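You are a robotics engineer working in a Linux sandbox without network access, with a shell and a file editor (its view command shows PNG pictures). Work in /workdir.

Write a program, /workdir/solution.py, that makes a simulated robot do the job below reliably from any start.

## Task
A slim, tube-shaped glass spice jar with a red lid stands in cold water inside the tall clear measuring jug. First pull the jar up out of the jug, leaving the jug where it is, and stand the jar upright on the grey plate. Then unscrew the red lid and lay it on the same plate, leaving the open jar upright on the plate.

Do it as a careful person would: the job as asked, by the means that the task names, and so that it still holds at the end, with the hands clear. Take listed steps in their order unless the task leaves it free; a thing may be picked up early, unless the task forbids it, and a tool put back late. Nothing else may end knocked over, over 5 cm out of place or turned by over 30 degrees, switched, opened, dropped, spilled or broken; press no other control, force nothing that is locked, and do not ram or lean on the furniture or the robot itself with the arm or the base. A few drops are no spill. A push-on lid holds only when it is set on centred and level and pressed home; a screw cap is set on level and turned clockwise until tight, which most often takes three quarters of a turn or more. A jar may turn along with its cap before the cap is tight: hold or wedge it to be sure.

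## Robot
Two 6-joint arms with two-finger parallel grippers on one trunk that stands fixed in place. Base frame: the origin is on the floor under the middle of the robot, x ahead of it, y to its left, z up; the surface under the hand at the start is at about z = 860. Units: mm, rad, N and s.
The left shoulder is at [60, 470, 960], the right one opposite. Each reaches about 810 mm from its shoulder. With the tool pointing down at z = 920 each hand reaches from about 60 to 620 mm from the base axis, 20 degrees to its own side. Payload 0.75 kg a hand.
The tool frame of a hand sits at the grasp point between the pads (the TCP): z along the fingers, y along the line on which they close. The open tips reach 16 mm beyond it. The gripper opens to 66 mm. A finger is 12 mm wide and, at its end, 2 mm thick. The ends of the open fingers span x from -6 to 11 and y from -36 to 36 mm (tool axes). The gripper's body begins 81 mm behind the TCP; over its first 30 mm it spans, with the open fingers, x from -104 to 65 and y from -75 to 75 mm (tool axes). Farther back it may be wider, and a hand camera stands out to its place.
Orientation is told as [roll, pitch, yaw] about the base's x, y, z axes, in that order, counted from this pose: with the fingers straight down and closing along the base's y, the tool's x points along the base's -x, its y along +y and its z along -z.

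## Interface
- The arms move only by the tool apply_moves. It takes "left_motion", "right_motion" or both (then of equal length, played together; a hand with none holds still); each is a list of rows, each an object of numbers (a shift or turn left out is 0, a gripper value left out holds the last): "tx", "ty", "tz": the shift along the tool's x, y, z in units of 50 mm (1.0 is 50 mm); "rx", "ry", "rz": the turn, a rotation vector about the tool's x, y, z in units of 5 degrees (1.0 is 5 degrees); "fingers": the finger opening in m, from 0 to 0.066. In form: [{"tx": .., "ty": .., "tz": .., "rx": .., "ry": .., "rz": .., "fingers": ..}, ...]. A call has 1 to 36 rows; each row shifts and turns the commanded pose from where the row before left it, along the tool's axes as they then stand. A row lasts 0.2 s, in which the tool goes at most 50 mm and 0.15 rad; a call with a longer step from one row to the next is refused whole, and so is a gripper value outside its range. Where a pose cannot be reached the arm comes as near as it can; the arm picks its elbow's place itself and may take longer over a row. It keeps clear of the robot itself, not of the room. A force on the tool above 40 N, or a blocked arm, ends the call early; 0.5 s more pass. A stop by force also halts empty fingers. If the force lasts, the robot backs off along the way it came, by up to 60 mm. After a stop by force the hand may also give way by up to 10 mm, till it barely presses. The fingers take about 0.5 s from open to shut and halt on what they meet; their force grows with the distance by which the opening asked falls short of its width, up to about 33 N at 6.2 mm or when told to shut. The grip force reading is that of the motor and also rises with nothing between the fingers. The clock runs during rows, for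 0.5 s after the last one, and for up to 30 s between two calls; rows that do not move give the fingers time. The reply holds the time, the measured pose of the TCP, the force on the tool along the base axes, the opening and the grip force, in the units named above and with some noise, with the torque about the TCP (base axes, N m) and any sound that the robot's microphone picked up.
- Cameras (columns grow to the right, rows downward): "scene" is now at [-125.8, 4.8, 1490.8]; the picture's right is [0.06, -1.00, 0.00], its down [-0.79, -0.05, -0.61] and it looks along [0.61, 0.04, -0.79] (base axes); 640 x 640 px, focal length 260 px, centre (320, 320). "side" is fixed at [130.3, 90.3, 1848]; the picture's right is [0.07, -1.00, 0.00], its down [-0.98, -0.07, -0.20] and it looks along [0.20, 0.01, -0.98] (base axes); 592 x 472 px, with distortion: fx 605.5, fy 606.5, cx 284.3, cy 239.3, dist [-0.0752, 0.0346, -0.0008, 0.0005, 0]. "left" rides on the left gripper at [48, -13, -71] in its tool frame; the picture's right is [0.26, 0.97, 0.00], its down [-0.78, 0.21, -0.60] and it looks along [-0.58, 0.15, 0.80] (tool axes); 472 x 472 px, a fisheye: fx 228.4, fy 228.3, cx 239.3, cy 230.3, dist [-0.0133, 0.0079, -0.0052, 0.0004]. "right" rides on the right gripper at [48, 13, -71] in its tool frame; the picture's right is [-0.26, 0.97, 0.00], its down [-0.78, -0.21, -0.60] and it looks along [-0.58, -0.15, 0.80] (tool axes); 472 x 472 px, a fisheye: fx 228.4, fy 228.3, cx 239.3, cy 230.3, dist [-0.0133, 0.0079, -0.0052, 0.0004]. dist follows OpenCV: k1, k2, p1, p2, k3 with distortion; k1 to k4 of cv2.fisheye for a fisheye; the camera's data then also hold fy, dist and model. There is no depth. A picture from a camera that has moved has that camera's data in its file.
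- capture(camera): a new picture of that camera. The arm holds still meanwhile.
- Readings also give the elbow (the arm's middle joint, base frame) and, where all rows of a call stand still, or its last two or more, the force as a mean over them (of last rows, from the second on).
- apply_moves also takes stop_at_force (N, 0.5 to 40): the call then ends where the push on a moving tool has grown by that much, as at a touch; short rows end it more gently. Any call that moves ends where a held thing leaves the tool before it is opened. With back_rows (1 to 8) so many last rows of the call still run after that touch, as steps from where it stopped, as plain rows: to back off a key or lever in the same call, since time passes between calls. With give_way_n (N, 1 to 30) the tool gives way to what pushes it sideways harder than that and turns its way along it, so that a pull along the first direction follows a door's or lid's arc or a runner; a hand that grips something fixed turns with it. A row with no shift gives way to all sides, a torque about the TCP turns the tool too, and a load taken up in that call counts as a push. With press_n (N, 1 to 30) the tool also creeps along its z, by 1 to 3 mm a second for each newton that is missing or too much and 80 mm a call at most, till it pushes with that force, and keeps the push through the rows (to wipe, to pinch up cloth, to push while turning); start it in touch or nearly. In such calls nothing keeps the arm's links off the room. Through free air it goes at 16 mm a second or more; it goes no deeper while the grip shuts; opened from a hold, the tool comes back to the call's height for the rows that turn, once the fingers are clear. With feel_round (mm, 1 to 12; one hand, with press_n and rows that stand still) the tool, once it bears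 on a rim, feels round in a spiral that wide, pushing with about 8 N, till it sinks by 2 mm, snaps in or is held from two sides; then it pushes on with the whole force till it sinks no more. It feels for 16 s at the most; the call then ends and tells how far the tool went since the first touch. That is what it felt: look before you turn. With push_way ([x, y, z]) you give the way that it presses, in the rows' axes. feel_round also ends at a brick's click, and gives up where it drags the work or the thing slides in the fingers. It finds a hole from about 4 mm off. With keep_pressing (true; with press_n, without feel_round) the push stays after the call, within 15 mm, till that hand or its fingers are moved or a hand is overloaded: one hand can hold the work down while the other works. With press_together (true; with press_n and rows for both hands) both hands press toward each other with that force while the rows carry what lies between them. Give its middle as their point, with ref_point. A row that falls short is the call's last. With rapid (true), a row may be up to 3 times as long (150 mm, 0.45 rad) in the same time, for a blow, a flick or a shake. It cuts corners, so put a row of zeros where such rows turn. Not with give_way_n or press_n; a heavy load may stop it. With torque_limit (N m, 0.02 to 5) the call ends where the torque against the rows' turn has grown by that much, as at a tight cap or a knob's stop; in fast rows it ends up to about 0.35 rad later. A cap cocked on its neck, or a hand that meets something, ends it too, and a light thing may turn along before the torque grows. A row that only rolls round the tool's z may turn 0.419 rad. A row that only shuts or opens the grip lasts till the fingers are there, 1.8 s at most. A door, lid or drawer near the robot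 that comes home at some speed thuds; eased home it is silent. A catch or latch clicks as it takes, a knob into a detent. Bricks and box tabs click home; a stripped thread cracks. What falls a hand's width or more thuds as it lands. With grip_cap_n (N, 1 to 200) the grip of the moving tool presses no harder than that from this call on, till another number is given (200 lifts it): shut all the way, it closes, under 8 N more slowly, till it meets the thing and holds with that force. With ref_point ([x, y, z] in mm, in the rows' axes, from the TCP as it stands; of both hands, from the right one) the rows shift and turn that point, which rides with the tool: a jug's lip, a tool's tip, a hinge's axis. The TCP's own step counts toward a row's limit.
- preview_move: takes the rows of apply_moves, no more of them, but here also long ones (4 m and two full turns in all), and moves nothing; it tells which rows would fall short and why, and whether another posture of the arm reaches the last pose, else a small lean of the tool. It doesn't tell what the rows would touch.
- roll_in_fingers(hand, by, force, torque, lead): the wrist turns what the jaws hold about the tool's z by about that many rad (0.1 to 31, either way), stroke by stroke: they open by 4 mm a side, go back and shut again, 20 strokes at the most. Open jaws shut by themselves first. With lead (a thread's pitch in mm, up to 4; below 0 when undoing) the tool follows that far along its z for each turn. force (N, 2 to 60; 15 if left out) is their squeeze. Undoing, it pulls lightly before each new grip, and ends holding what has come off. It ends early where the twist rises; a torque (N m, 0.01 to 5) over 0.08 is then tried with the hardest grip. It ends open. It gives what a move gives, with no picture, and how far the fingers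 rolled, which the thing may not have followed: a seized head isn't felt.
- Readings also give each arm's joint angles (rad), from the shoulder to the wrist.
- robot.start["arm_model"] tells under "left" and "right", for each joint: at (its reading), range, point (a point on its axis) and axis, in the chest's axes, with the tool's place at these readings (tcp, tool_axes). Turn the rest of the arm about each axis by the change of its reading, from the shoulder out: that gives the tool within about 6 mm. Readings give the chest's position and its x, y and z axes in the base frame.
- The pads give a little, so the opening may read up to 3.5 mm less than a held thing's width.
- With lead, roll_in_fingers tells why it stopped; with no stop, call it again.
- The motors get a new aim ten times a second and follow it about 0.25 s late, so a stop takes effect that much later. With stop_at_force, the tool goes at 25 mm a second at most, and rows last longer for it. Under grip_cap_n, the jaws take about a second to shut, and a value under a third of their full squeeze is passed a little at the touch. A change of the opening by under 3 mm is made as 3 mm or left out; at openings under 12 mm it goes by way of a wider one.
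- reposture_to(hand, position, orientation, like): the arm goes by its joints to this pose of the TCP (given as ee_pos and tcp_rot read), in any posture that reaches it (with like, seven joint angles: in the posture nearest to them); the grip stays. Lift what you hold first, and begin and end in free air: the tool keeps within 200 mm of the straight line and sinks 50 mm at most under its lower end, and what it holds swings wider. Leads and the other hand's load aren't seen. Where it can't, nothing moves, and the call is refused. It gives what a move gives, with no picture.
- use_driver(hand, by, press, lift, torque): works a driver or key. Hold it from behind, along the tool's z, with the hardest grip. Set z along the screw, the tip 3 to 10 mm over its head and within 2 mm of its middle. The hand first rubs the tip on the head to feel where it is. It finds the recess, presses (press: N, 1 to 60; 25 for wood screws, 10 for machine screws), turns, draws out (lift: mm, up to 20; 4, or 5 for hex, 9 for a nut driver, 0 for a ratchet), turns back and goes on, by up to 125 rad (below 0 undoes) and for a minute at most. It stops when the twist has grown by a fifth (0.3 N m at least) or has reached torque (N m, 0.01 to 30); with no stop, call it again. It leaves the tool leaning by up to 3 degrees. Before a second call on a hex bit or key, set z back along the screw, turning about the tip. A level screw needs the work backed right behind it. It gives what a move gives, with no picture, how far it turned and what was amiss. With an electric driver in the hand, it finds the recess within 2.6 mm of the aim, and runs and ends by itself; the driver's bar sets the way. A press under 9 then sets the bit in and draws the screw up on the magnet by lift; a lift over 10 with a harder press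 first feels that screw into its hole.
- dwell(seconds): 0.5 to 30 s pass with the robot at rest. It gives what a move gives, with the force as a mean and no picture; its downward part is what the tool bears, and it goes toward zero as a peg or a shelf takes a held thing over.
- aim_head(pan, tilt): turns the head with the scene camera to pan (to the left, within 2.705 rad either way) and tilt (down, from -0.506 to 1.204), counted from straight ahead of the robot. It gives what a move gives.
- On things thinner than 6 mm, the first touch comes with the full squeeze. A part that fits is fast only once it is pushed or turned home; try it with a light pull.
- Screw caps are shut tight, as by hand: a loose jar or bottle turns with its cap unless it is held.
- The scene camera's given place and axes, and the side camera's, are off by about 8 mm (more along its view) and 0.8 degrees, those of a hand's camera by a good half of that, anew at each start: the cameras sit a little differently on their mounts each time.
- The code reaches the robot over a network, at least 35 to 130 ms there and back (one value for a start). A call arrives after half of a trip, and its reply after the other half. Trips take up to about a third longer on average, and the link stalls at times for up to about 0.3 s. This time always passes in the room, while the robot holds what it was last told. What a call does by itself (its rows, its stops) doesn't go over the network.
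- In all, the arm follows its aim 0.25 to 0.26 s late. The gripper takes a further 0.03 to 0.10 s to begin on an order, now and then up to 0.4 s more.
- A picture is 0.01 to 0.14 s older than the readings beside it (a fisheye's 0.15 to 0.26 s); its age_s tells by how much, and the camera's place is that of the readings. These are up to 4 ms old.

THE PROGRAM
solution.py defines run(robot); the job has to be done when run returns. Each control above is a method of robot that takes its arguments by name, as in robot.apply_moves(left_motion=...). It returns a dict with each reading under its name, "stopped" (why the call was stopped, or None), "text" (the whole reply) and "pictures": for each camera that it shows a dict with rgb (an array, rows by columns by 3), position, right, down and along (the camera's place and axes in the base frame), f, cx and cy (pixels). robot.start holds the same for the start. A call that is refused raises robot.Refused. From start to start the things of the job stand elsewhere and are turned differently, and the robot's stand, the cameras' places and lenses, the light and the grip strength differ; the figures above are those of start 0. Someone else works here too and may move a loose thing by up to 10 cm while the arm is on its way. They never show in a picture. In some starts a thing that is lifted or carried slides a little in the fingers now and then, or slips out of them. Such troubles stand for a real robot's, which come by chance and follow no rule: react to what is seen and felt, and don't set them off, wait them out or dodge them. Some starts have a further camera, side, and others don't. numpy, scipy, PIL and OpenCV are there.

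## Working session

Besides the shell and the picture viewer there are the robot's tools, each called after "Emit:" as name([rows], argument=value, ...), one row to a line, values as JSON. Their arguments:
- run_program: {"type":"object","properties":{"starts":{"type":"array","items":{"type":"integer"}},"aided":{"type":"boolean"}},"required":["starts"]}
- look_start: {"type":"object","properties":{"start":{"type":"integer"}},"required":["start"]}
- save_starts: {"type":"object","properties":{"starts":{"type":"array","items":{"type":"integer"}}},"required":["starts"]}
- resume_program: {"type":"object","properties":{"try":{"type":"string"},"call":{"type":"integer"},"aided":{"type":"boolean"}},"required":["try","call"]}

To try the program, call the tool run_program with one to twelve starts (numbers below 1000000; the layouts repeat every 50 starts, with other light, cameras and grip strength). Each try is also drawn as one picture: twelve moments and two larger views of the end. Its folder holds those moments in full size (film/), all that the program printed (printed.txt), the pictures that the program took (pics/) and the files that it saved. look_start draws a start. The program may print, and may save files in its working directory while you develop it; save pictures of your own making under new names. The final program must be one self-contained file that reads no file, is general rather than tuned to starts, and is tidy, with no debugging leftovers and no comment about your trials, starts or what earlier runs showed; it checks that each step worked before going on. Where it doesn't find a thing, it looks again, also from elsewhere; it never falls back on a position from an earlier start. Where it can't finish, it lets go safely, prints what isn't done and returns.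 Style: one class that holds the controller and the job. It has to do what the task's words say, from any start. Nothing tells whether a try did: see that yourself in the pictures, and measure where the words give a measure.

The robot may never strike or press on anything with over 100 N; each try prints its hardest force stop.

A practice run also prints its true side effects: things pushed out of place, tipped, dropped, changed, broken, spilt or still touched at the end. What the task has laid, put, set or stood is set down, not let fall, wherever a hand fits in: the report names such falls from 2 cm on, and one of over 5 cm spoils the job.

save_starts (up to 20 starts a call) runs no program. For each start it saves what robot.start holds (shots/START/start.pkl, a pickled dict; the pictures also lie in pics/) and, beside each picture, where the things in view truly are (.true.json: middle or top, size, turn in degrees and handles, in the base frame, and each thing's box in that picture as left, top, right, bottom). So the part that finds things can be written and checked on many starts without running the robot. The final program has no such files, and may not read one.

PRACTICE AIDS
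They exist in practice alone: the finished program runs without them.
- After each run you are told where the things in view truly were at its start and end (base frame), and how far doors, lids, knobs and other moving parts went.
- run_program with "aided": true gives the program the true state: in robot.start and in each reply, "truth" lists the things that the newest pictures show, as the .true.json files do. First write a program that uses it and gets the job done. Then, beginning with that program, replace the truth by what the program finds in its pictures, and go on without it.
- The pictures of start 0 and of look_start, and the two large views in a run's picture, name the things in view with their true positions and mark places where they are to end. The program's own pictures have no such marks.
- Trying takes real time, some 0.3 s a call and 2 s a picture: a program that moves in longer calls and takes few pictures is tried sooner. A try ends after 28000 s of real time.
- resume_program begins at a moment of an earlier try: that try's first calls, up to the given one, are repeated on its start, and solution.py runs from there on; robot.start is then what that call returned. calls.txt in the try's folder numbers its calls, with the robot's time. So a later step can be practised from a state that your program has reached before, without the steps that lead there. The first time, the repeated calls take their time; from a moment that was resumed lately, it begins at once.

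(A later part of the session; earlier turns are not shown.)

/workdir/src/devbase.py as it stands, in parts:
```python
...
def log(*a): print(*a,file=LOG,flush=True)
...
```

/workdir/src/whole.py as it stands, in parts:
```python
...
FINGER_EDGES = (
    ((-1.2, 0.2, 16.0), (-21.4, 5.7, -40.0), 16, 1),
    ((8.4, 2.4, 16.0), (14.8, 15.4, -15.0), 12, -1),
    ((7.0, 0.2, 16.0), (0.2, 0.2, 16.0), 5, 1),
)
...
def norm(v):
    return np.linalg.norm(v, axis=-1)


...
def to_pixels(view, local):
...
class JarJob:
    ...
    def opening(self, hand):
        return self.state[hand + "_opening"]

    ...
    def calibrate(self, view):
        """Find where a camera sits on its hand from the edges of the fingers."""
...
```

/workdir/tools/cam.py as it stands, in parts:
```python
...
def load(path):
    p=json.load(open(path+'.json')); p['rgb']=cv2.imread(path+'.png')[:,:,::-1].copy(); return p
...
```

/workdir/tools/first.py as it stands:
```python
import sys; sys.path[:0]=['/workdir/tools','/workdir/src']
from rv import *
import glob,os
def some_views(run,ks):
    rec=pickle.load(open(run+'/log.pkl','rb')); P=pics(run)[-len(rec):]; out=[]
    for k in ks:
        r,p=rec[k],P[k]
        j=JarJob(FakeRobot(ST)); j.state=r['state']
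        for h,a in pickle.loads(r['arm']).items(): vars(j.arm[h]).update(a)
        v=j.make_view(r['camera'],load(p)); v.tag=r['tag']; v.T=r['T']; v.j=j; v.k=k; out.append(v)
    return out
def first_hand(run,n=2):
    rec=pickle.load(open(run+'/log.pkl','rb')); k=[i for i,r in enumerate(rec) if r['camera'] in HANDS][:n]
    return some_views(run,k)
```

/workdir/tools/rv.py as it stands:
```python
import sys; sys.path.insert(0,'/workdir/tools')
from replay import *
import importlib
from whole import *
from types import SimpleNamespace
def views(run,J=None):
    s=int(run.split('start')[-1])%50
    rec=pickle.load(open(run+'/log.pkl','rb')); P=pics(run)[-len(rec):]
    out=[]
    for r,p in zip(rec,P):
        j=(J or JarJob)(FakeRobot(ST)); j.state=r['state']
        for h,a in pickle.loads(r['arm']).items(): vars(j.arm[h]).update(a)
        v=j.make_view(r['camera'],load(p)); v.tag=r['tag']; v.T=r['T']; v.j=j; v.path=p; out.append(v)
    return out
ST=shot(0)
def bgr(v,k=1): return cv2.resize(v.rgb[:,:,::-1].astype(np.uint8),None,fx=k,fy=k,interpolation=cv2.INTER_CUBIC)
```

Emit:
run_program(starts=[5008,5103,5534,5823,5936,6215,6319,6422,6527,6630,6733,6838], aided=true)

```text
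start 5008: the program ran to its end; ended at 162 s after 101 calls; force stops 0; side effects: none; picture: runs/039_start5008/film.png
truly, at the start (base frame, mm): saffron jar middle [440.0, 59.0, 914.0], turned -90.0 degrees; side plate middle [387.0, -175.0, 870.0], turned -114.0 degrees; lid middle [440.0, 59.0, 958.0], turned -90.0 degrees; measuring jug middle [455.0, 59.0, 932.0], turned 0.0 degrees; utensil drawer middle [513.0, 60.0, 742.0], slid to 0.0 (shut 0.0, open 340.0)
truly, at the end (base frame, mm): saffron jar middle [390.0, -167.0, 916.0], turned -116.0 degrees; side plate middle [387.0, -175.0, 870.0], turned -114.0 degrees; lid middle [390.0, -167.0, 961.0], turned -116.0 degrees; measuring jug middle [452.0, 68.0, 932.0], turned 4.0 degrees; mixing bowl middle [750.0, -200.0, 919.0], turned -90.0 degrees; pinch bowl middle [713.0, -11.0, 881.0], turned -90.0 degrees; utensil drawer middle [513.0, 60.0, 742.0], slid to 0.0 (shut 0.0, open 340.0); pestle middle [630.0, 359.0, 879.0], turned -82.0 degrees
truly, parts that move: utensil drawer slides from 0 (shut) to 340 (open) mm: 0 at the start, 0 to 0 on the way, 0 at the end

start 5103: the program ran to its end; ended at 230 s after 131 calls; force stops 0; side effects: saffron jar tipped; picture: runs/039_start5103/film.png
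truly, at the start (base frame, mm): saffron jar middle [440.0, 66.0, 914.0], turned -90.0 degrees; side plate middle [437.0, -189.0, 870.0], turned 113.0 degrees; lid middle [440.0, 66.0, 958.0], turned -90.0 degrees; measuring jug middle [455.0, 66.0, 932.0], turned 0.0 degrees; utensil drawer middle [513.0, 60.0, 742.0], slid to 0.0 (shut 0.0, open 340.0); dish of chopped pistachios middle [650.0, 200.0, 875.0], turned -90.0 degrees
truly, at the end (base frame, mm): saffron jar middle [13.0, 214.0, 67.0], turned 79.0 degrees; side plate middle [437.0, -189.0, 870.0], turned 113.0 degrees; measuring jug middle [446.0, 77.0, 932.0], turned 5.0 degrees; pestle middle [630.0, 366.0, 879.0], turned -82.0 degrees
truly, parts that move: utensil drawer slides from 0 (shut) to 340 (open) mm: 0 at the start, 0 to 0 on the way, 0 at the end
Trouble in stand_jar: stopped in row 9 (left hand): the held thing left the tool; the commanded pose is now the measured one
Trouble in stand_jar: the jar is not found
Trouble in stand_jar: the jar is not found

start 5534: the program ran to its end; ended at 158 s after 94 calls; force stops 0; side effects: none; picture: runs/039_start5534/film.png
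truly, at the start (base frame, mm): saffron jar middle [490.0, 136.0, 914.0], turned -90.0 degrees; side plate middle [424.0, -144.0, 870.0], turned -99.0 degrees; lid middle [490.0, 136.0, 958.0], turned -90.0 degrees; measuring jug middle [505.0, 136.0, 932.0], turned 0.0 degrees; utensil drawer middle [563.0, 160.0, 742.0], slid to 0.0 (shut 0.0, open 340.0); dish of chopped pistachios middle [700.0, 300.0, 875.0], turned -90.0 degrees; pestle middle [680.0, 436.0, 879.0], turned -82.0 degrees
truly, at the end (base frame, mm): saffron jar middle [433.0, -144.0, 916.0], turned -35.0 degrees; side plate middle [424.0, -144.0, 870.0], turned -99.0 degrees; lid middle [433.0, -144.0, 961.0], turned -35.0 degrees; measuring jug middle [492.0, 141.0, 932.0], turned 3.0 degrees; mixing bowl middle [800.0, -100.0, 919.0], turned -90.0 degrees; spatula middle [730.0, -385.0, 864.0], turned -8.0 degrees
truly, parts that move: utensil drawer slides from 0 (shut) to 340 (open) mm: 0 at the start, 0 to 0 on the way, 0 at the end; linen drawer slides from 0 (shut) to 340 (open) mm: 0 at the start, 0 to 0 on the way, 0 at the end

start 5823: the program ran to its end; ended at 162 s after 100 calls; force stops 0; side effects: none; picture: runs/039_start5823/film.png
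truly, at the start (base frame, mm): saffron jar middle [440.0, 65.0, 914.0], turned -90.0 degrees; side plate middle [387.0, -154.0, 870.0], turned -170.0 degrees; lid middle [440.0, 65.0, 958.0], turned -90.0 degrees; measuring jug middle [455.0, 65.0, 932.0], turned 0.0 degrees; dish of chopped pistachios middle [650.0, 200.0, 875.0], turned -90.0 degrees; utensil drawer middle [513.0, 60.0, 742.0], slid to 0.0 (shut 0.0, open 340.0); pestle middle [630.0, 365.0, 879.0], turned -82.0 degrees
truly, at the end (base frame, mm): saffron jar middle [390.0, -140.0, 916.0], turned 26.0 degrees; side plate middle [387.0, -154.0, 870.0], turned -170.0 degrees; lid middle [390.0, -140.0, 961.0], turned 26.0 degrees; measuring jug middle [446.0, 77.0, 932.0], turned -12.0 degrees; mixing bowl middle [750.0, -200.0, 919.0], turned -90.0 degrees; pinch bowl middle [713.0, -11.0, 881.0], turned -90.0 degrees; utensil drawer middle [513.0, 60.0, 742.0], slid to 0.0 (shut 0.0, open 340.0); pestle middle [630.0, 365.0, 879.0], turned -82.0 degrees
truly, parts that move: utensil drawer slides from 0 (shut) to 340 (open) mm: 0 at the start, 0 to 0 on the way, 0 at the end

start 5936: the program ran to its end; ended at 158 s after 99 calls; force stops 0; side effects: none; picture: runs/039_start5936/film.png
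truly, at the start (base frame, mm): saffron jar middle [440.0, 78.0, 914.0], turned -90.0 degrees; side plate middle [438.0, -150.0, 870.0], turned 110.0 degrees; lid middle [440.0, 78.0, 958.0], turned -90.0 degrees; measuring jug middle [455.0, 78.0, 932.0], turned 0.0 degrees; utensil drawer middle [513.0, 60.0, 742.0], slid to 0.0 (shut 0.0, open 340.0); dish of chopped pistachios middle [650.0, 200.0, 875.0], turned -90.0 degrees
truly, at the end (base frame, mm): saffron jar middle [444.0, -143.0, 916.0], turned 118.0 degrees; side plate middle [437.0, -150.0, 870.0], turned 110.0 degrees; lid middle [444.0, -143.0, 961.0], turned 118.0 degrees; measuring jug middle [456.0, 81.0, 932.0], turned -1.0 degrees; mixing bowl middle [750.0, -200.0, 919.0], turned -90.0 degrees; pinch bowl middle [713.0, -11.0, 881.0], turned -90.0 degrees; utensil drawer middle [513.0, 60.0, 742.0], slid to 0.0 (shut 0.0, open 340.0); pestle middle [630.0, 378.0, 879.0], turned -82.0 degrees; place mat middle [810.0, -216.0, 861.0], its own corners [[570.0, -50.0, 862.0], [570.0, -383.0, 862.0], [1050.0, -383.0, 862.0], [1050.0, -50.0, 862.0]], 100% lying open
truly, parts that move: utensil drawer slides from 0 (shut) to 340 (open) mm: 0 at the start, 0 to 0 on the way, 0 at the end

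start 6215: the program ran to its end; ended at 161 s after 96 calls; force stops 0; side effects: none; picture: runs/039_start6215/film.png
truly, at the start (base frame, mm): saffron jar middle [438.0, 100.0, 914.0], turned -90.0 degrees; side plate middle [461.0, -244.0, 870.0], turned -3.0 degrees; lid middle [438.0, 100.0, 958.0], turned -90.0 degrees; measuring jug middle [453.0, 100.0, 932.0], turned 0.0 degrees
truly, at the end (base frame, mm): saffron jar middle [472.0, -240.0, 916.0], turned 52.0 degrees; side plate middle [461.0, -244.0, 870.0], turned -3.0 degrees; lid middle [472.0, -240.0, 961.0], turned 52.0 degrees; measuring jug middle [453.0, 103.0, 932.0], turned -1.0 degrees; mixing bowl middle [800.0, -200.0, 919.0], turned -90.0 degrees; spatula middle [730.0, -485.0, 864.0], turned -8.0 degrees; pinch bowl middle [763.0, -11.0, 881.0], turned -90.0 degrees; pestle middle [628.0, 400.0, 879.0], turned -82.0 degrees
truly, parts that move: utensil drawer slides from 0 (shut) to 340 (open) mm: 0 at the start, 0 to 0 on the way, 0 at the end; linen drawer slides from 0 (shut) to 340 (open) mm: 0 at the start, 0 to 0 on the way, 0 at the end

start 6319: the program ran to its end; ended at 160 s after 99 calls; force stops 0; side effects: none; picture: runs/039_start6319/film.png
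truly, at the start (base frame, mm): saffron jar middle [408.0, 150.0, 914.0], turned -90.0 degrees; side plate middle [380.0, -232.0, 870.0], turned -89.0 degrees; lid middle [408.0, 150.0, 958.0], turned -90.0 degrees; measuring jug middle [423.0, 150.0, 932.0], turned 0.0 degrees; dish of chopped pistachios middle [650.0, 250.0, 875.0], turned -90.0 degrees; utensil drawer middle [513.0, 110.0, 742.0], slid to 0.0 (shut 0.0, open 340.0)
truly, at the end (base frame, mm): saffron jar middle [389.0, -227.0, 916.0], turned 18.0 degrees; side plate middle [380.0, -232.0, 870.0], turned -89.0 degrees; lid middle [389.0, -227.0, 961.0], turned 18.0 degrees; measuring jug middle [418.0, 155.0, 932.0], turned -3.0 degrees; pestle middle [598.0, 450.0, 879.0], turned -82.0 degrees; spatula middle [680.0, -435.0, 864.0], turned -8.0 degrees; mixing bowl middle [750.0, -150.0, 919.0], turned -90.0 degrees
truly, parts that move: utensil drawer slides from 0 (shut) to 340 (open) mm: 0 at the start, 0 to 0 on the way, 0 at the end; linen drawer slides from 0 (shut) to 340 (open) mm: 0 at the start, 0 to 0 on the way, 0 at the end

start 6422: the program ran to its end; ended at 230 s after 150 calls; force stops 0; side effects: none; picture: runs/039_start6422/film.png
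truly, at the start (base frame, mm): saffron jar middle [410.0, 150.0, 914.0], turned -90.0 degrees; side plate middle [401.0, -50.0, 870.0], turned -74.0 degrees; lid middle [410.0, 150.0, 958.0], turned -90.0 degrees; measuring jug middle [425.0, 150.0, 932.0], turned 0.0 degrees; dish of chopped pistachios middle [650.0, 250.0, 875.0], turned -90.0 degrees; pestle middle [600.0, 450.0, 879.0], turned -82.0 degrees; utensil drawer middle [513.0, 110.0, 742.0], slid to 0.0 (shut 0.0, open 340.0)
truly, at the end (base frame, mm): saffron jar middle [396.0, -65.0, 916.0], turned -24.0 degrees; side plate middle [401.0, -50.0, 870.0], turned -74.0 degrees; measuring jug middle [420.0, 152.0, 932.0], turned 1.0 degrees; lid middle [396.0, -65.0, 961.0], turned -24.0 degrees; pestle middle [600.0, 450.0, 879.0], turned -82.0 degrees
truly, parts that move: utensil drawer slides from 0 (shut) to 340 (open) mm: 0 at the start, 0 to 0 on the way, 0 at the end
Trouble in stand_jar: right hand out of reach, approached as far as the arm can
Trouble in clear_hands: right hand out of reach, approached as far as the arm can
Trouble in stand_jar: stopped in row 10 (right hand): the held thing left the tool; the commanded pose is now the measured one
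Trouble in stand_jar: stopped in row 6 (right hand): the held thing left the tool; the commanded pose is now the measured one

start 6527: the program ran to its end; ended at 160 s after 95 calls; force stops 0; side effects: none; picture: runs/039_start6527/film.png
truly, at the start (base frame, mm): saffron jar middle [440.0, 84.0, 914.0], turned -90.0 degrees; side plate middle [421.0, -270.0, 870.0], turned 74.0 degrees; lid middle [440.0, 84.0, 958.0], turned -90.0 degrees; measuring jug middle [455.0, 84.0, 932.0], turned 0.0 degrees; utensil drawer middle [513.0, 110.0, 742.0], slid to 0.0 (shut 0.0, open 340.0)
truly, at the end (base frame, mm): saffron jar middle [419.0, -268.0, 916.0], turned -2.0 degrees; side plate middle [421.0, -270.0, 870.0], turned 74.0 degrees; lid middle [419.0, -268.0, 961.0], turned -2.0 degrees; measuring jug middle [451.0, 93.0, 932.0], turned -2.0 degrees; spatula middle [680.0, -435.0, 864.0], turned -8.0 degrees; mixing bowl middle [750.0, -150.0, 919.0], turned -90.0 degrees; pestle middle [630.0, 384.0, 879.0], turned -82.0 degrees; teaspoon middle [690.0, -495.0, 867.0], turned -5.0 degrees
truly, parts that move: utensil drawer slides from 0 (shut) to 340 (open) mm: 0 at the start, 0 to 0 on the way, 0 at the end; linen drawer slides from 0 (shut) to 340 (open) mm: 0 at the start, 0 to 0 on the way, 0 at the end

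start 6630: the program ran to its end; ended at 175 s after 117 calls; force stops 0; side effects: none; picture: runs/039_start6630/film.png
truly, at the start (base frame, mm): saffron jar middle [440.0, 261.0, 914.0], turned -90.0 degrees; side plate middle [387.0, -113.0, 870.0], turned -112.0 degrees; lid middle [440.0, 261.0, 958.0], turned -90.0 degrees; measuring jug middle [455.0, 261.0, 932.0], turned 0.0 degrees; dish of chopped pistachios middle [650.0, 300.0, 875.0], turned -90.0 degrees; utensil drawer middle [513.0, 160.0, 742.0], slid to 0.0 (shut 0.0, open 340.0); pestle middle [630.0, 561.0, 879.0], turned -82.0 degrees
truly, at the end (base frame, mm): saffron jar middle [395.0, -105.0, 916.0], turned 154.0 degrees; side plate middle [387.0, -113.0, 870.0], turned -112.0 degrees; lid middle [395.0, -105.0, 961.0], turned 154.0 degrees; measuring jug middle [452.0, 265.0, 932.0], turned 0.0 degrees; mixing bowl middle [750.0, -100.0, 919.0], turned -90.0 degrees
truly, parts that move: utensil drawer slides from 0 (shut) to 340 (open) mm: 0 at the start, 0 to 0 on the way, 0 at the end; linen drawer slides from 0 (shut) to 340 (open) mm: 0 at the start, 0 to 0 on the way, 0 at the end
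Trouble in stand_jar: stopped in row 10 (left hand): the held thing left the tool; the commanded pose is now the measured one

start 6733: the program ran to its end; ended at 148 s after 93 calls; force stops 0; side effects: none; picture: runs/039_start6733/film.png
truly, at the start (base frame, mm): saffron jar middle [440.0, 153.0, 914.0], turned -90.0 degrees; side plate middle [399.0, -61.0, 870.0], turned 133.0 degrees; lid middle [440.0, 153.0, 958.0], turned -90.0 degrees; measuring jug middle [455.0, 153.0, 932.0], turned 0.0 degrees; utensil drawer middle [513.0, 160.0, 742.0], slid to 0.0 (shut 0.0, open 340.0)
truly, at the end (base frame, mm): saffron jar middle [397.0, -65.0, 916.0], turned -21.0 degrees; side plate middle [393.0, -67.0, 870.0], turned 133.0 degrees; lid middle [397.0, -65.0, 961.0], turned -21.0 degrees; measuring jug middle [445.0, 153.0, 932.0], turned -1.0 degrees; mixing bowl middle [750.0, -100.0, 919.0], turned -90.0 degrees; pestle middle [630.0, 453.0, 879.0], turned -82.0 degrees; pinch bowl middle [713.0, 89.0, 881.0], turned -90.0 degrees; utensil drawer middle [513.0, 160.0, 742.0], slid to 0.0 (shut 0.0, open 340.0)
truly, parts that move: utensil drawer slides from 0 (shut) to 340 (open) mm: 0 at the start, 0 to 0 on the way, 0 at the end

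start 6838: the program ran to its end; ended at 162 s after 100 calls; force stops 0; side effects: none; picture: runs/039_start6838/film.png
truly, at the start (base frame, mm): saffron jar middle [440.0, 116.0, 914.0], turned -90.0 degrees; side plate middle [426.0, -213.0, 870.0], turned -103.0 degrees; lid middle [440.0, 116.0, 958.0], turned -90.0 degrees; measuring jug middle [455.0, 116.0, 932.0], turned 0.0 degrees; dish of chopped pistachios middle [650.0, 250.0, 875.0], turned -90.0 degrees; utensil drawer middle [513.0, 110.0, 742.0], slid to 0.0 (shut 0.0, open 340.0)
truly, at the end (base frame, mm): saffron jar middle [435.0, -203.0, 916.0], turned -45.0 degrees; side plate middle [426.0, -213.0, 870.0], turned -103.0 degrees; lid middle [435.0, -203.0, 961.0], turned -45.0 degrees; measuring jug middle [448.0, 121.0, 932.0], turned 4.0 degrees; mixing bowl middle [750.0, -150.0, 919.0], turned -90.0 degrees; spatula middle [680.0, -435.0, 864.0], turned -8.0 degrees; pestle middle [630.0, 416.0, 879.0], turned -82.0 degrees
truly, parts that move: utensil drawer slides from 0 (shut) to 340 (open) mm: 0 at the start, 0 to 0 on the way, 0 at the end; linen drawer slides from 0 (shut) to 340 (open) mm: 0 at the start, 0 to 0 on the way, 0 at the end
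```

```bash
cd /workdir && sed -n '/MADE/,$p' runs/039_start5103/log.txt | grep -v "  red \| plate " | cut -c1-230 | head -32; echo; echo =====6422;  sed -n '/MADE/,$p' runs/039_start6422/log.txt | grep -v "  red \| plate " | cut -c1-250 | sed -n 14,70p
```

```text
MADE lid [420  73 958] t0 y-86 | jar [420  73 914] t0 y-86 [451.0, 71.0, 932.0] 5.0
== MARK stand_jar call 29 t 65.0
  look #6 scene lid [420  73 958] t0 y-86 | jar [420  73 914] t0 y-86
  look #7 scene lid [420  73 958] t0 y-86 | jar [420  73 914] t0 y-86
   settle l [ 367.   109.4 1077. ] [-2.1  0.4 -3.4] lead [ 1.1 -2.4 -6.9]
  look #8 left lid [420  73 958] t0 y-86 | jar [420  73 914] t0 y-86
   settle l [ 423.6   56.9 1036. ] [ 0.9 -0.4  1.6] lead [ 0.2 -2.  -8.5]
  look #9 left lid [420  73 958] t0 y-86 | jar [420  73 914] t0 y-86
     water [ 13.5   0.  -57. ]
   settle l [ 420.2   65.8 1058.8] [ 0.2 -0.4 -3.8] lead [ 0.  -1.7 -4.7]
  look #10 left lid [420  73 958] t0 y-86 | jar [420  73 914] t0 y-86
   settle l [ 417.1   70.1 1031.9] [ 0.9 -1.1 -1.1] lead [-0.9 -0.6 -3.6]
  look #11 left lid [420  73 958] t0 y-86 | jar [420  73 914] t0 y-86
   settle l [414.6  67.  998.9] [2.  0.  4.4] [-2.2  0.5 -2.3] [ 1.4 -1.   1.3] [-1.7  0.7 -0.8] lead [-0.5 -0.8 -6.2]
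  look #12 left lid [420  73 958] t0 y-86 | jar [420  73 914] t0 y-86
   settle l [416.4  67.6 992.2] [1.5 0.8 1.3] [-0.8 -0.8 -2. ] [ 0.4 -1.2  1.6] [-0.1  1.5 -1.4] lead [-1.4 -1.1 -5.6]
  look #13 left lid [420  73 959] t0 y-86 | jar [420  73 914] t0 y-86
   MOVED measuring jug [451.0, 72.0, 933.0] [448.0, 74.0, 935.0] 5.0
   ease l [415.   65.8 970. ] [0.1 0.1 3.8] [ 0.8 -1.1  2.8] [ 0.6 -1.   0.7] lead [ -2.2  -0.2 -12.2]
   grip left 110.8 [415.6  65.1 970.1] z [  1.   -4.  -57.2] F [16.7, -16.4, 20.9] T [0.74, 0.82, -0.14] op 37.4 32.9 lid [417  71 960] t2 y-90 | jar [419  72 915] t2 y-90
   MOVED measuring jug [448.0, 74.0, 934.0] [446.0, 77.0, 932.0] 5.0
   settle l [ 406.6   98.5 1132.1] [ -2.1   1.6 -10.2] [-0.8  1.5  2.8] lead [ 0.6 -3.4 -4.8]
  look #14 left lid [ 412  100 1112] t25 y31 | jar [ 426   87 1071] t25 y31
   STOP 60 stopped in row 9 (left hand): the held thing left the tool; the commanded pose is now the measured one
   KEY heard thud, thud
UNFINISHED stand_jar Unfinished('stopped in row 9 (left hand): the held thing left the tool; the commanded pose is now the measured one') play < play < move < move < share < stand_jar < f
== MARK stand_jar_again call 66 t 134.7
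  look #15 scene lid [ 412  100 1112] t25 y31 | jar [ 13 214  67] t90 y79
  look #16 scene lid [ 412  100 1112] t25 y31 | jar [ 13 214  67] t90 y79
  look #17 side lid [ 412  100 1112] t25 y31 | jar [ 13 214  67] t90 y79
   settle l [ 342.7  217.6 1150. ] [-1.3  0.3  6.2] lead [ 1.3 -0.3 -6.2]
  look #18 left lid [ 412  100 1112] t25 y31 | jar [ 13 214  67] t90 y79

=====6422
   settle l [384.3 148.2 993.9] [ 0.3 -1.4 -0.1] lead [-3.1  1.2 -6.4]
  look #12 left lid [383 150 958] t0 y-72 | jar [383 150 914] t0 y-72
   settle l [383.7 148.1 986.6] [-1.5  0.4 -0.6] [ 0.8 -0.5  1.1] lead [-2.5  1.2 -6.9]
  look #13 left lid [383 150 958] t0 y-72 | jar [383 150 914] t0 y-72
   MOVED measuring jug [423.0, 152.0, 932.0] [422.0, 151.0, 934.0] 1.0
   MOVED measuring jug [421.0, 151.0, 934.0] [419.0, 151.0, 935.0] 1.0
   ease l [383.9 148.6 967. ] [0.4 0.2 3.1] [ 0.7 -0.1  1.9] [-0.4  0.8 -2.4] lead [ -3.7   1.2 -11.9]
   MOVED measuring jug [419.0, 151.0, 935.0] [422.0, 151.0, 933.0] 1.0
   grip left 78.8 [383.5 149.3 964.3] z [-10.1   0.9 -56.4] F [6.0, -3.8, 11.7] T [0.21, 0.43, 0.0] op 37.1 33.3 lid [378 150 959] t3 y-72 | jar [380 150 915] t3 y-72
   MOVED measuring jug [422.0, 151.0, 933.0] [420.0, 152.0, 932.0] 1.0
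   settle l [ 383.1  161.5 1133.2] [-2.7  1.5 -6.2] lead [-1.  -0.3 -5.6]
  look #14 left lid [ 402  148 1116] t5 y60 | jar [ 399  150 1071] t5 y60
   settle l [ 200.8   63.9 1057.5] [ 0.  -0.8 -0.2] lead [-1.1  0.5 -5.4]
  look #15 left lid [ 199   61 1052] t2 y-2 | jar [ 199   62 1008] t2 y-2
   settle r [ 179.2  -19.8 1034.2] [-1.1 -4.4 -5.3] [ 0.1  1.5 -2.1] lead [0.9 2.8 7.3]
cal right True [ 39.3   8.  -60.2]
  look #16 right lid [ 199   61 1051] t3 y-2 | jar [ 198   63 1006] t3 y-2
   settle r [ 182.6   32.3 1022.3] [-1.  -0.4 -0.1] lead [1.9 3.2 7.4]
  look #17 right lid [ 198   61 1050] t3 y-2 | jar [ 198   63 1006] t3 y-2
   ease r [ 192.9   75.6 1011.3] [ 1.   0.3 -0.7] lead [1.9 3.2 7.4]
   grip right 109.6 [ 191.6   77.1 1010.3] z [ 12.3  54.  -14.7] F [-4.8, -9.3, 1.8] T [0.19, 0.12, -0.12] op 38.0 32.9 lid [ 199   61 1049] t3 y-1 | jar [ 199   63 1005] t3 y-1
   before left 109.6 [ 201.4   63.7 1053.9] z [ -3.  -10.6 -56.2] F [-0.2, 2.8, 0.3] T [-0.38, -0.11, 0.1] op 37.1 32.8 lid [ 199   61 1049] t3 y-1 | jar [ 199   63 1005] t3 y-1
   let go left 110.8 [ 201.1   63.7 1053.8] z [ -3.1 -10.6 -56.2] F [-1.5, 4.1, -0.6] T [-0.29, -0.23, 0.05] op 66.1 0.1 lid [ 203   61 1048] t3 y-2 | jar [ 203   63 1004] t3 y-2
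   rise left 110.8 [ 201.1   63.7 1053.8] z [ -3.1 -10.6 -56.2] F [-1.5, 4.1, -0.6] T [-0.29, -0.23, 0.05] op 66.1 0.1 lid [ 203   61 1048] t3 y-2 | jar [ 203   63 1004] t3 y-2
   settle r [274.2 -41.4 971.7] [ 1.5 -0.8  0.1] lead [0.4 4.  7.2]
  look #18 right lid [ 279  -58 1011] t3 y-15 | jar [281 -58 967] t3 y-15
  look #19 scene lid [ 279  -58 1011] t3 y-15 | jar [281 -58 967] t3 y-15
   settle r [385.3 -41.1 968.5] [-3.2  1.1 -1. ] [0.1 0.4 0.2] lead [3.6 2.5 8. ]
  look #20 scene lid [ 390  -50 1009] t10 y-25 | jar [386 -56 965] t10 y-25
   before right 142.8 [389.  -39.2 920.8] z [ 31.2  41.  -25. ] F [0.4, -1.0, -0.3] T [0.4, -0.35, 0.02] op 38.0 32.8 lid [393 -51 962] t7 y-25 | jar [391 -56 918] t7 y-25
   let go right 144.0 [388.  -40.7 917.4] z [ 30.8  40.7 -26.1] F [1.6, 4.0, 1.5] T [-0.12, 0.16, -0.07] op 65.8 0.1 lid [388 -62 961] t0 y-25 | jar [388 -62 916] t0 y-25
   down right -3/1.7/7 -6/-0.5/6 -9/-4.6/7 -12/-8.0/5 -15/-9.4/7 -18/-9.5/9 -21/-9.5/10
   KEY right hand out of reach, approached as far as the arm can row 7 (row 7: the arm can't take that pose from this posture; short by 6.0 mm and 0.0 rad)
UNFINISHED stand_jar Unfinished('right hand out of reach, approached as far as the arm can') play < play < move < move < withdraw < stand_jar < f
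   KEY right hand out of reach, approached as far as the arm can row 1 (row 1: the arm can't take that pose from this posture; short by 9.0 mm and 0.0 rad)
== MARK stand_jar_again call 105 t 164.1
  look #21 scene lid [388 -62 961] t0 y-25 | jar [388 -62 916] t0 y-25
  look #22 scene lid [388 -62 961] t0 y-25 | jar [388 -62 916] t0 y-25
   settle r [ 359.8 -103.6 1092.2] [ 0.5  0.7 -3.3] lead [-0.5 -0.7  3.3]
  look #23 right lid [388 -62 961] t0 y-25 | jar [388 -62 916] t0 y-25
   settle r [ 399.3  -68.4 1035.3] [-1.7 -0.2  0. ] lead [ 1.2 -0.5  3.3]
  look #24 right lid [388 -62 961] t0 y-25 | jar [388 -62 916] t0 y-25
   settle r [396.9 -61.2 983.9] [0.6 1.9 0.7] [ 1.5 -1.1  0.9] [-1.  -0.2 -1. ] lead [ 0.1 -1.1  2.8]
  look #25 right lid [388 -62 961] t0 y-25 | jar [388 -62 916] t0 y-25
   ease r [396.  -58.  964.2] [ 0.4 -2.8 -2. ] [-1.1 -1.6 -5.4] lead [-0.2  1.7  2.8]
   grip right 184.9 [394.7 -59.1 958.7] z [  5.8   6.9 -56.6] F [-7.3, -9.3, -0.7] T [-0.13, 0.02, 0.01] op 37.4 33.0 lid [392 -64 961] t2 y-25 | jar [391 -64 917] t2 y-25
   STOP 120 stopped in row 10 (right hand): the held thing left the tool; the commanded pose is now the measured one
UNFINISHED stand_jar Unfinished('stopped in row 10 (right hand): the held thing left the tool; the commanded pose is now the measured one') play < play < settle < settle < lift < pick_up < fetch_jar < stand_jar < f
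   rise right 192.5 [ 391.8  -61.2 1058.8] z [  7.3   8.5 -56.2] F [4.4, 6.4, 2.3] T [-0.09, 0.14, 0.07] op 45.8 0.0 lid [389 -62 961] t0 y-32 | jar [389 -62 916] t0 y-32
== MARK stand_jar_again call 127 t 198.7
  look #26 scene lid [389 -62 961] t0 y-32 | jar [389 -62 916] t0 y-32
  look #27 scene lid [389 -62 961] t0 y-32 | jar [389 -62 916] t0 y-32
   settle r [ 360.2 -103.9 1107.4] [-1.3 -2.2 12.2] [ 0.6  1.1 -1.3] lead [  0.7   1.1 -10.9]
  look #28 right lid [389 -62 961] t0 y-32 | jar [389 -62 916] t0 y-32
   settle r [ 400.4  -67.9 1035.3] [-0.7  2.1  1.3] lead [  1.4  -1.  -12.3]
  look #29 right lid [389 -62 961] t0 y-32 | jar [389 -62 916] t0 y-32
   settle r [397.9 -60.6 984.1] [-0.   0.8  0.5] lead [  1.4  -1.8 -12.8]
```

```bash
cd /workdir && sed -n '/look #13/,/STOP/p' runs/039_start5103/log.txt | cut -c1-230; ls runs/039_start5103/pics | tr '\n' ' '; sed -n 55,62p runs/039_start5103/calls.txt | cut -c1-200
```

```text
  look #13 left lid [420  73 959] t0 y-86 | jar [420  73 914] t0 y-86
     red left [419.   66.3 968.9] [0. 3.] -> [416.6  65.9 967.5] [-0.  3.] 0.85
     red left [417.   66.5 969.8] [-9.2  0.9] -> [415.   65.5 967.7] [-9.2  0.9] 0.83
     red left [416.2  66.2 970.3] [-13.5  -0.1] -> [414.4  65.8 968.3] [-13.5  -0.1] 0.73
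   MOVED measuring jug [451.0, 72.0, 933.0] [448.0, 74.0, 935.0] 5.0
   ease l [415.   65.8 970. ] [0.1 0.1 3.8] [ 0.8 -1.1  2.8] [ 0.6 -1.   0.7] lead [ -2.2  -0.2 -12.2]
   grip left 110.8 [415.6  65.1 970.1] z [  1.   -4.  -57.2] F [16.7, -16.4, 20.9] T [0.74, 0.82, -0.14] op 37.4 32.9 lid [417  71 960] t2 y-90 | jar [419  72 915] t2 y-90
   MOVED measuring jug [448.0, 74.0, 934.0] [446.0, 77.0, 932.0] 5.0
   settle l [ 406.6   98.5 1132.1] [ -2.1   1.6 -10.2] [-0.8  1.5  2.8] lead [ 0.6 -3.4 -4.8]
  look #14 left lid [ 412  100 1112] t25 y31 | jar [ 426   87 1071] t25 y31
     red left [ 402.9   98.8 1127.4] [-13.2  14.5] -> [ 406.6   97.1 1124.5] [-13.2  14.5] 0.70
     red left [ 409.6   93.6 1121.6] [-13.2  14.5] -> [ 406.7   97.1 1124.5] [-13.2  14.5] 0.71
     red left [ 417.1   92.5 1112.7] [-13.2  14.5] -> [ 413.8   91.5 1120.1] [-13.2  14.5] 0.74
   STOP 60 stopped in row 9 (left hand): the held thing left the tool; the commanded pose is now the measured one
000_left.json 000_left.png 000_right.json 000_right.png 000_scene.json 000_scene.png 000_side.json 000_side.png 010_scene.json 010_scene.png 012_left.json 012_left.png 015_left.json 015_left.png 020_left.json 020_left.png 024_left.json 024_left.png 038_scene.json 038_scene.png 039_scene.json 039_scene.png 040_scene.json 040_scene.png 042_left.json 042_left.png 045_left.json 045_left.png 050_left.json 050_left.png 052_left.json 052_left.png 059_left.json 059_left.png 066_left.json 066_left.png 077_left.json 077_left.png 086_scene.json 086_scene.png 087_scene.json 087_scene.png 088_side.json 088_side.png 091_left.json 091_left.png 096_right.json 096_right.png 101_left.json 101_left.png 105_right.json 105_right.png 110_left.json 110_left.png 115_right.json 115_right.png 122_scene.json 122_scene.png 123_scene.json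 123_scene.png 124_side.json 124_side.png 127_left.json 127_left.png 132_right.json 132_right.png 136_left.json 136_left.png 141_right.json 141_right.png 146_left.json 146_left.png 150_right.json 150_right.png 158_scene.json 158_scene.png 55 110.8 s apply_moves
56 115.8 s apply_moves
57 118.5 s apply_moves
58 122.7 s apply_moves
59 122.8 s capture
60 126.0 s apply_moves
61 127.6 s dwell
62 128.8 s apply_moves
```

```bash
cd /workdir && python3 -c "
from PIL import Image
a=[Image.open('runs/039_start5103/pics/'+n) for n in ('066_left.png','077_left.png')]
m=Image.new('RGB',(944,472)); [m.paste(x,(472*i,0)) for i,x in enumerate(a)]; m.save('out/m.png')"; cat runs/039_start5103/pics/077_left.json | head -c 600
```

```text
{"position": [347.0, 139.3, 1180.7], "right": [0.5427, 0.8372, -0.0679], "down": [0.506, -0.2613, 0.822], "along": [0.6705, -0.4804, -0.5654], "f": 228.4, "cx": 239.3, "cy": 230.3, "fy": 228.3, "dist": [-0.0133, 0.0079, -0.0052, 0.0004], "model": "fisheye", "age_s": 0.179}
```

View /workdir/out/m.png

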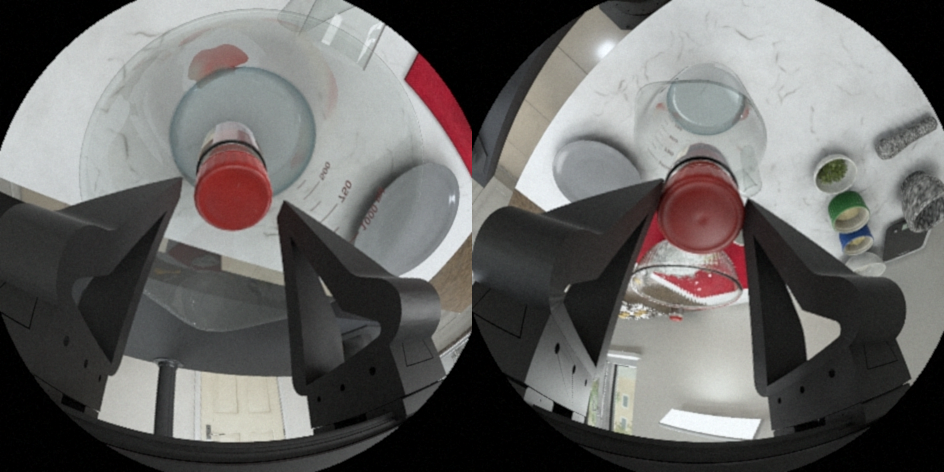

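```bash
cd /workdir && cat > tools/depths.py <<'E'
import sys,glob,pickle,numpy as np
from scipy.spatial.transform import Rotation
np.set_printoptions(suppress=True,precision=0)
for d in sorted(sum([glob.glob(f'runs/{r}_start*') for r in sys.argv[1:]],[])):
    try: rec=pickle.load(open(d+'/log.pkl','rb'))
    except Exception: continue
    out=[];last=None
    for k,r in enumerate(rec):
        arm=pickle.loads(r['arm'])
        for h,a in arm.items():
            if a['load'] is not None:
                t,ax=a['load']; s=f"{h[0]}{r['tag'][:3]}:{t[2]:.0f}" if ax[2]<-.7 else None
                if s and s!=last: out.append(s+f"/{r['state'][h+'_opening']:.0f}"); last=s
    print(d[5:],' '.join(out))
E
python3 tools/depths.py 030 037 039
```

```text
030_start10133 lsta:3/38 lsta:2/38 runs:-29/41 runs:-30/41 runs:-28/41 rlay:1/37 rlay:0/37 rsta:-31/41
030_start11024 lsta:2/37 lsta:1/37 runs:-30/41 runs:-29/41 runs:-26/41 rlay:2/38 rlay:1/38 rsta:-31/42
030_start1204 lsta:-2/37 lsta:-3/37 runs:-32/41 runs:-33/41 rlay:1/38 rlay:0/38 rsta:-30/41
030_start12237 
030_start2412 lsta:3/38 lsta:2/38 runs:-33/41 runs:-34/41 runs:-35/41 rlay:3/38 rlay:1/38 rsta:-30/42
030_start3619 lsta:3/37 lsta:2/37 runs:-29/42 runs:-31/42 runs:-30/42 rlay:-0/38 rlay:-1/38 rsta:-31/42
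030_start4827 lsta:1/38 lsta:0/38 lsta:-1/38 runs:-30/41 runs:-31/41 rlay:1/38 rlay:0/38 rsta:-32/41
030_start5036 lsta:1/38 lsta:-0/38 lsta:-1/38 runs:-31/41 runs:-28/41 rlay:1/37 rlay:3/37 rsta:-29/41
030_start6306 lsta:1/37 lsta:-1/37 runs:-33/41 runs:-32/41 rlay:2/37 rlay:1/37 rsta:-30/41
030_start7513 lsta:3/38 lsta:2/37 runs:-36/41 runs:-35/41 runs:-36/41 rlay:3/38 rlay:1/38 rsta:-31/41
030_start8720 lsta:2/38 lsta:1/38 lsta:-0/38 runs:-32/41 rlay:3/37 rlay:2/37 rsta:-29/41
030_start9929 lsta:1/37 lsta:-0/37 lsta:-1/37 runs:-29/41 runs:-30/41 runs:-29/41 rlay:4/37 rlay:2/37 rsta:-29/41
037_start3000 lsta:2/37 lsta:-0/37 luns:-26/42 luns:-28/42 luns:-29/42 llay:5/38 llay:6/38 lsta:-27/43
037_start3101 lsta:2/37 lsta:1/37 runs:-35/42 runs:-36/41 runs:-35/41 rlay:2/37 rlay:0/37 rsta:-31/41
037_start3202 lsta:1/38 luns:-26/41 luns:-23/41 llay:2/38 lsta:-28/41
037_start3303 lsta:2/38 lsta:0/38 lsta:-1/38 runs:-35/41 runs:-36/41 rlay:3/38 rlay:2/37 rsta:-29/41
037_start3404 lsta:4/37 lsta:3/37 runs:-32/41 runs:-33/41 rlay:3/38 rlay:2/38 rsta:-32/41
037_start3505 lsta:3/38 lsta:1/38 runs:-35/41 runs:-32/41 rlay:3/38 rsta:-30/41
037_start3606 lsta:-2/37 lsta:-3/37 runs:-34/42 runs:-36/42 rlay:2/38 rlay:1/38 rsta:-30/42
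037_start3707 lsta:2/38 lsta:1/38 runs:-32/42 runs:-33/42 rlay:1/38 rlay:2/38 rsta:-30/42
037_start3808 lsta:-2/38 lsta:1/38 lsta:-1/38 runs:-35/41 runs:-36/41 runs:-32/41 rlay:3/38 rlay:2/37 rsta:-31/41
037_start3909 lsta:2/38 lsta:1/38 runs:-33/42 runs:-35/42 runs:-34/42 rlay:3/38 rlay:2/38 rsta:-27/41
037_start4010 lsta:2/37 lsta:1/37 runs:-31/42 runs:-32/42 rlay:2/38 rlay:1/38 rsta:-32/42
037_start4111 lsta:2/38 lsta:1/38 lsta:-0/38 runs:-34/42 runs:-35/42 rlay:2/37 rsta:-29/42
039_start5008 lsta:1/38 lsta:2/38 lsta:-1/38
039_start5103 lsta:3/38
039_start5534 lsta:3/37 lsta:1/37 lsta:-0/37
039_start5823 lsta:2/38 lsta:0/38 lsta:-1/38
039_start5936 lsta:4/38 lsta:2/37
039_start6215 lsta:2/37 lsta:1/37 lsta:-1/37
039_start6319 lsta:2/37 lsta:1/37
039_start6422 lsta:1/37 lsta:-2/37 lsta:0/37
039_start6527 lsta:1/38 lsta:0/38 lsta:-1/38
039_start6630 lsta:4/38 lsta:3/38 lsta:2/38
039_start6733 lsta:0/38 lsta:1/38 lsta:-1/38
039_start6838 lsta:-0/38 lsta:1/38 lsta:-1/38
```

```bash
cd /workdir && python3 - <<'E'
import pickle,numpy as np
np.set_printoptions(suppress=True,precision=2,linewidth=200)
rec=pickle.load(open('runs/039_start6422/log.pkl','rb'))
for k in (16,17,18,19,20,23):
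    a=pickle.loads(rec[k]['arm'])['right']; print(k,a['load'],a['camera_place'],a['calibrated'],rec[k]['state']['right_joint angles'])
E
grep "^cal" runs/039_start6422/log.txt; grep -h "^cal" runs/03[0-9]*/log.txt | grep True | python3 -c "
import sys,re,numpy as np
P=[]
for l in sys.stdin:
    v=[float(x) for x in re.findall(r'-?\d+\.?\d*',l)]; v[1]*=1 if 'left' in l else -1; P.append(v)
P=np.array(P); print(len(P),P.mean(0),P.std(0),np.percentile(np.linalg.norm(P-P.mean(0),axis=1),[50,90,99,100]))"; grep -h "^cal" runs/03[0-9]*/log.txt | grep -c False; ls runs/039_start6422/pics | grep right.png | tr '\n' ' '
```

```text
16 None [ 39.3    7.96 -60.2 ] True [1.316, -0.084, 0.0, 2.295, 0.021, -0.375, -0.021]
17 None [ 39.3    7.96 -60.2 ] True [1.33, 0.087, 0.0, 2.143, -0.023, -0.421, 0.045]
18 (array([-45.31,  -1.54, -14.69]), array([-0.96,  0.  , -0.27])) [ 39.3    7.96 -60.2 ] True [1.105, 0.101, 0.0, 2.321, 0.009, -0.571, -0.005]
19 (array([-38.09,   0.07, -18.33]), array([-0.89,  0.  , -0.45])) [ 39.3    7.96 -60.2 ] True [1.105, 0.101, 0.0, 2.321, 0.009, -0.571, -0.005]
20 (array([-38.09,   0.07, -18.33]), array([-0.89,  0.  , -0.45])) [ 39.3    7.96 -60.2 ] True [0.923, 0.213, 0.0, 2.009, 0.007, -0.183, -0.003]
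23 None [ 39.3    7.96 -60.2 ] True [0.885, 0.412, 0.0, 0.899, -0.002, 1.782, 0.002]
cal left True [ 47.  -11.4 -73. ]
cal right False [ 48.2  12.8 -71.2]
cal right True [ 39.3   8.  -60.2]
208 [ 48.10528846 -12.4        -71.075     ] [3.78032875 3.00579568 4.96347719] [ 5.42347661 10.39107249 17.05267994 17.44467295]
15
000_right.png 071_right.png 073_right.png 082_right.png 129_right.png 132_right.png 137_right.png 155_right.png 158_right.png 161_right.png 
```

```bash
cd /workdir && cat > tools/cj.py <<'E'
import sys,glob,pickle,re,numpy as np
np.set_printoptions(suppress=True,precision=2)
for d in sorted(sum([glob.glob(f'runs/{r}_start*') for r in sys.argv[1:]],[])):
    try: rec=pickle.load(open(d+'/log.pkl','rb'))
    except Exception: continue
    out=[]
    for k in range(len(rec)-1):
        h=rec[k]['camera']
        if h in('left','right'):
            a,b=(pickle.loads(rec[i]['arm'])[h]['load'] for i in(k,k+1))
            if a is not None and b is not None and abs(a[1][0])>.6:
                out.append(f"#{k} pitch {np.degrees(np.arcsin(-a[1][2])):.0f}->{np.degrees(np.arcsin(-b[1][2])):.0f} top {a[0][0]:.0f}->{b[0][0]:.0f} true t{rec[k]['T']['saffron jar']['tilt']}")
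    t=[re.search(r'jar \[.*\] (t\d+)',l).group(1) for l in open(d+'/log.txt') if l.startswith('   before') and 'jar [' in l and float(re.search(r'\[(.*?)\]',l).group(1).split()[2])<975]
    print(d[5:],out,t)
E
python3 tools/cj.py 030 037 038 039; cat tools/t_cj2.py
```

```text
030_start10133 ['#19 pitch 16->16 top -45->-45 true t3'] ['t2', 't2', 't2']
030_start11024 ['#11 pitch 16->14 top -45->-47 true t2'] ['t1', 't3', 't3', 't1']
030_start1204 ['#11 pitch 16->17 top -48->-47 true t3'] ['t3', 't2', 't1']
030_start12237 ['#21 pitch 39->39 top 2->-3 true t4', '#23 pitch 39->39 top -3->-3 true t5', '#26 pitch 16->16 top -46->-42 true t1'] ['t1']
030_start2412 ['#11 pitch 16->16 top -46->-48 true t3'] ['t3', 't3', 't2']
030_start3619 ['#11 pitch 16->16 top -47->-46 true t3'] ['t0', 't2', 't2', 't2']
030_start4827 ['#11 pitch 16->17 top -47->-46 true t2'] ['t1', 't0', 't0']
030_start5036 ['#11 pitch 16->17 top -46->-45 true t2'] ['t2', 't2', 't2']
030_start6306 ['#11 pitch 16->16 top -46->-43 true t4'] ['t0', 't3', 't3', 't3']
030_start7513 ['#11 pitch 16->14 top -47->-46 true t6'] ['t5', 't1', 't1', 't0']
030_start8720 ['#19 pitch 16->16 top -45->-46 true t1'] ['t1', 't1', 't1', 't1']
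030_start9929 ['#11 pitch 16->17 top -49->-47 true t4', '#13 pitch 17->17 top -47->-45 true t1'] ['t2', 't6', 't6', 't3']
037_start3000 ['#11 pitch 16->16 top -45->-44 true t4'] ['t4', 't2', 't1']
037_start3101 ['#11 pitch 16->16 top -46->-44 true t4'] ['t4', 't2', 't0']
037_start3202 ['#11 pitch 16->18 top -46->-44 true t3'] ['t3', 't2', 't0']
037_start3303 ['#11 pitch 16->16 top -45->-43 true t3'] ['t3', 't2', 't0']
037_start3404 ['#11 pitch 16->13 top -43->-46 true t2'] ['t1', 't2', 't1']
037_start3505 ['#11 pitch 16->16 top -47->-43 true t1'] ['t2', 't2', 't2', 't2']
037_start3606 ['#11 pitch 16->16 top -45->-43 true t2'] ['t1', 't2', 't2', 't1']
037_start3707 ['#11 pitch 16->16 top -46->-44 true t6'] ['t5', 't3', 't0']
037_start3808 ['#18 pitch 16->16 top -48->-48 true t2'] ['t2', 't1', 't1', 't0']
037_start3909 ['#11 pitch 15->13 top -45->-44 true t4'] ['t3', 't3', 't3', 't3']
037_start4010 ['#11 pitch 16->13 top -46->-46 true t2'] ['t2', 't1', 't1']
037_start4111 ['#11 pitch 16->16 top -47->-45 true t3'] ['t2', 't2', 't1']
038_start5008 [] []
038_start5103 [] []
038_start5239 ['#12 pitch 47->47 top -2->-2 true t2', '#13 pitch 47->47 top -2->-7 true t1', '#16 pitch 16->16 top -47->-49 true t2'] ['t2']
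038_start5306 ['#18 pitch 15->15 top -44->-40 true t2'] ['t2']
038_start5411 ['#17 pitch 16->13 top -45->-46 true t4'] ['t3']
038_start5534 [] []
038_start5617 ['#17 pitch 15->12 top -46->-47 true t2'] ['t0']
038_start5721 ['#14 pitch 52->52 top 0->3 true t8', '#15 pitch 52->52 top 3->1 true t8', '#18 pitch 16->16 top -46->-44 true t4'] ['t3']
038_start5823 [] []
038_start5936 [] []
038_start6002 ['#33 pitch 16->19 top -45->-45 true t4'] ['t3']
038_start6126 ['#13 pitch 50->50 top -0->-7 true t4', '#14 pitch 50->50 top -7->-7 true t3'] ['t2']
039_start5008 ['#18 pitch 16->16 top -46->-44 true t1'] ['t1']
039_start5103 [] []
039_start5534 ['#18 pitch 16->19 top -45->-40 true t1'] ['t0']
039_start5823 ['#18 pitch 16->13 top -48->-51 true t1'] ['t0']
039_start5936 ['#18 pitch 16->13 top -47->-48 true t2', '#20 pitch 13->13 top -48->-48 true t2'] ['t1']
039_start6215 ['#18 pitch 15->15 top -46->-46 true t3'] ['t3']
039_start6319 ['#18 pitch 16->16 top -46->-46 true t1'] ['t0']
039_start6422 ['#18 pitch 15->27 top -45->-38 true t3'] ['t7']
039_start6527 ['#18 pitch 16->16 top -46->-44 true t1'] ['t0']
039_start6630 ['#26 pitch 16->13 top -46->-45 true t3'] ['t1']
039_start6733 ['#18 pitch 16->16 top -48->-48 true t3'] ['t3']
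039_start6838 ['#19 pitch 16->13 top -45->-44 true t4'] ['t3']
import sys,time; sys.path[:0]=['/workdir/tools','/workdir/src']
from first import *
np.set_printoptions(suppress=True,precision=0)
E=[];t0=time.time()
for rn in sys.argv[1:]:
  for run in sorted(glob.glob('runs/'+rn+'_start*')):
    if '2117' in run: continue
    rec=pickle.load(open(run+'/log.pkl','rb')); ks=[]; prev=None
    for k,r in enumerate(rec):
        h=r['camera']; arm=pickle.loads(r['arm'])
        side=h in HANDS and arm[h]['load'] is not None and arm[h]['load'][1][2]>-0.7
        if side and prev!=h: ks.append(k)
        if h in HANDS: prev=h if side else None
    for v in some_views(run,ks):
        j=v.j; h=v.camera; j.look=lambda c:v
        l=np.array(v.T['lid']['centre']); a=unit(l-np.array(v.T['saffron jar']['centre']))
        e0=np.degrees(np.arccos(min(1,j.held(h)[1]@a))); j.check_jar(h); e=np.degrees(np.arccos(min(1,j.held(h)[1]@a))); dz=j.foot(h)[2]-(l-a*94)[2]
        E.append(e)
        if e>8 or abs(dz)>12: print(run[5:],v.k,'before %.0f after %.0f dz %.0f'%(e0,e,dz))
print(len(E),np.mean(E),time.time()-t0)
```

```bash
cd /workdir && cat tools/first.py && cat > /tmp/v.py <<'E'
import sys; sys.path[:0]=['/workdir/tools','/workdir/src']
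from first import *
ims=[]
for v in some_views('runs/039_start6422',[16,18,23,25]):
    j=v.j; arm=j.arm['right']; old=arm.camera_place.copy()
    arm.calibrated=False; j.calibrate(v); print(v.k,old,arm.calibrated,arm.camera_place)
    im=bgr(v)
    for side in(-1,1):
        for a,b,c,s in FINGER_EDGES:
            a,b=(np.add(p,[0,j.opening('right')/2,0])*[1,side,1] for p in(a,b))
            for p in to_pixels(v,(np.linspace(a,b,10)-old)@arm.camera_axes): cv2.circle(im,tuple(np.round(p).astype(int).tolist()),1,(0,255,0),-1)
    ims.append(im)
cv2.imwrite('out/m.png',np.vstack([np.hstack(ims[:2]),np.hstack(ims[2:])]))
E
python3 /tmp/v.py
```

```text
import sys; sys.path[:0]=['/workdir/tools','/workdir/src']
from rv import *
import glob,os
def some_views(run,ks):
    rec=pickle.load(open(run+'/log.pkl','rb')); P=pics(run)[-len(rec):]; out=[]
    for k in ks:
        r,p=rec[k],P[k]
        j=JarJob(FakeRobot(ST)); j.state=r['state']
        for h,a in pickle.loads(r['arm']).items(): vars(j.arm[h]).update(a)
        v=j.make_view(r['camera'],load(p)); v.tag=r['tag']; v.T=r['T']; v.j=j; v.k=k; out.append(v)
    return out
def first_hand(run,n=2):
    rec=pickle.load(open(run+'/log.pkl','rb')); k=[i for i,r in enumerate(rec) if r['camera'] in HANDS][:n]
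    return some_views(run,k)
16 [ 39.3   8.  -60.2] True [ 39.3   8.  -60.2]
18 [ 39.3   8.  -60.2] False [ 39.3   8.  -60.2]
23 [ 39.3   8.  -60.2] False [ 39.3   8.  -60.2]
25 [ 39.3   8.  -60.2] True [ 41.9  11.3 -69. ]
```

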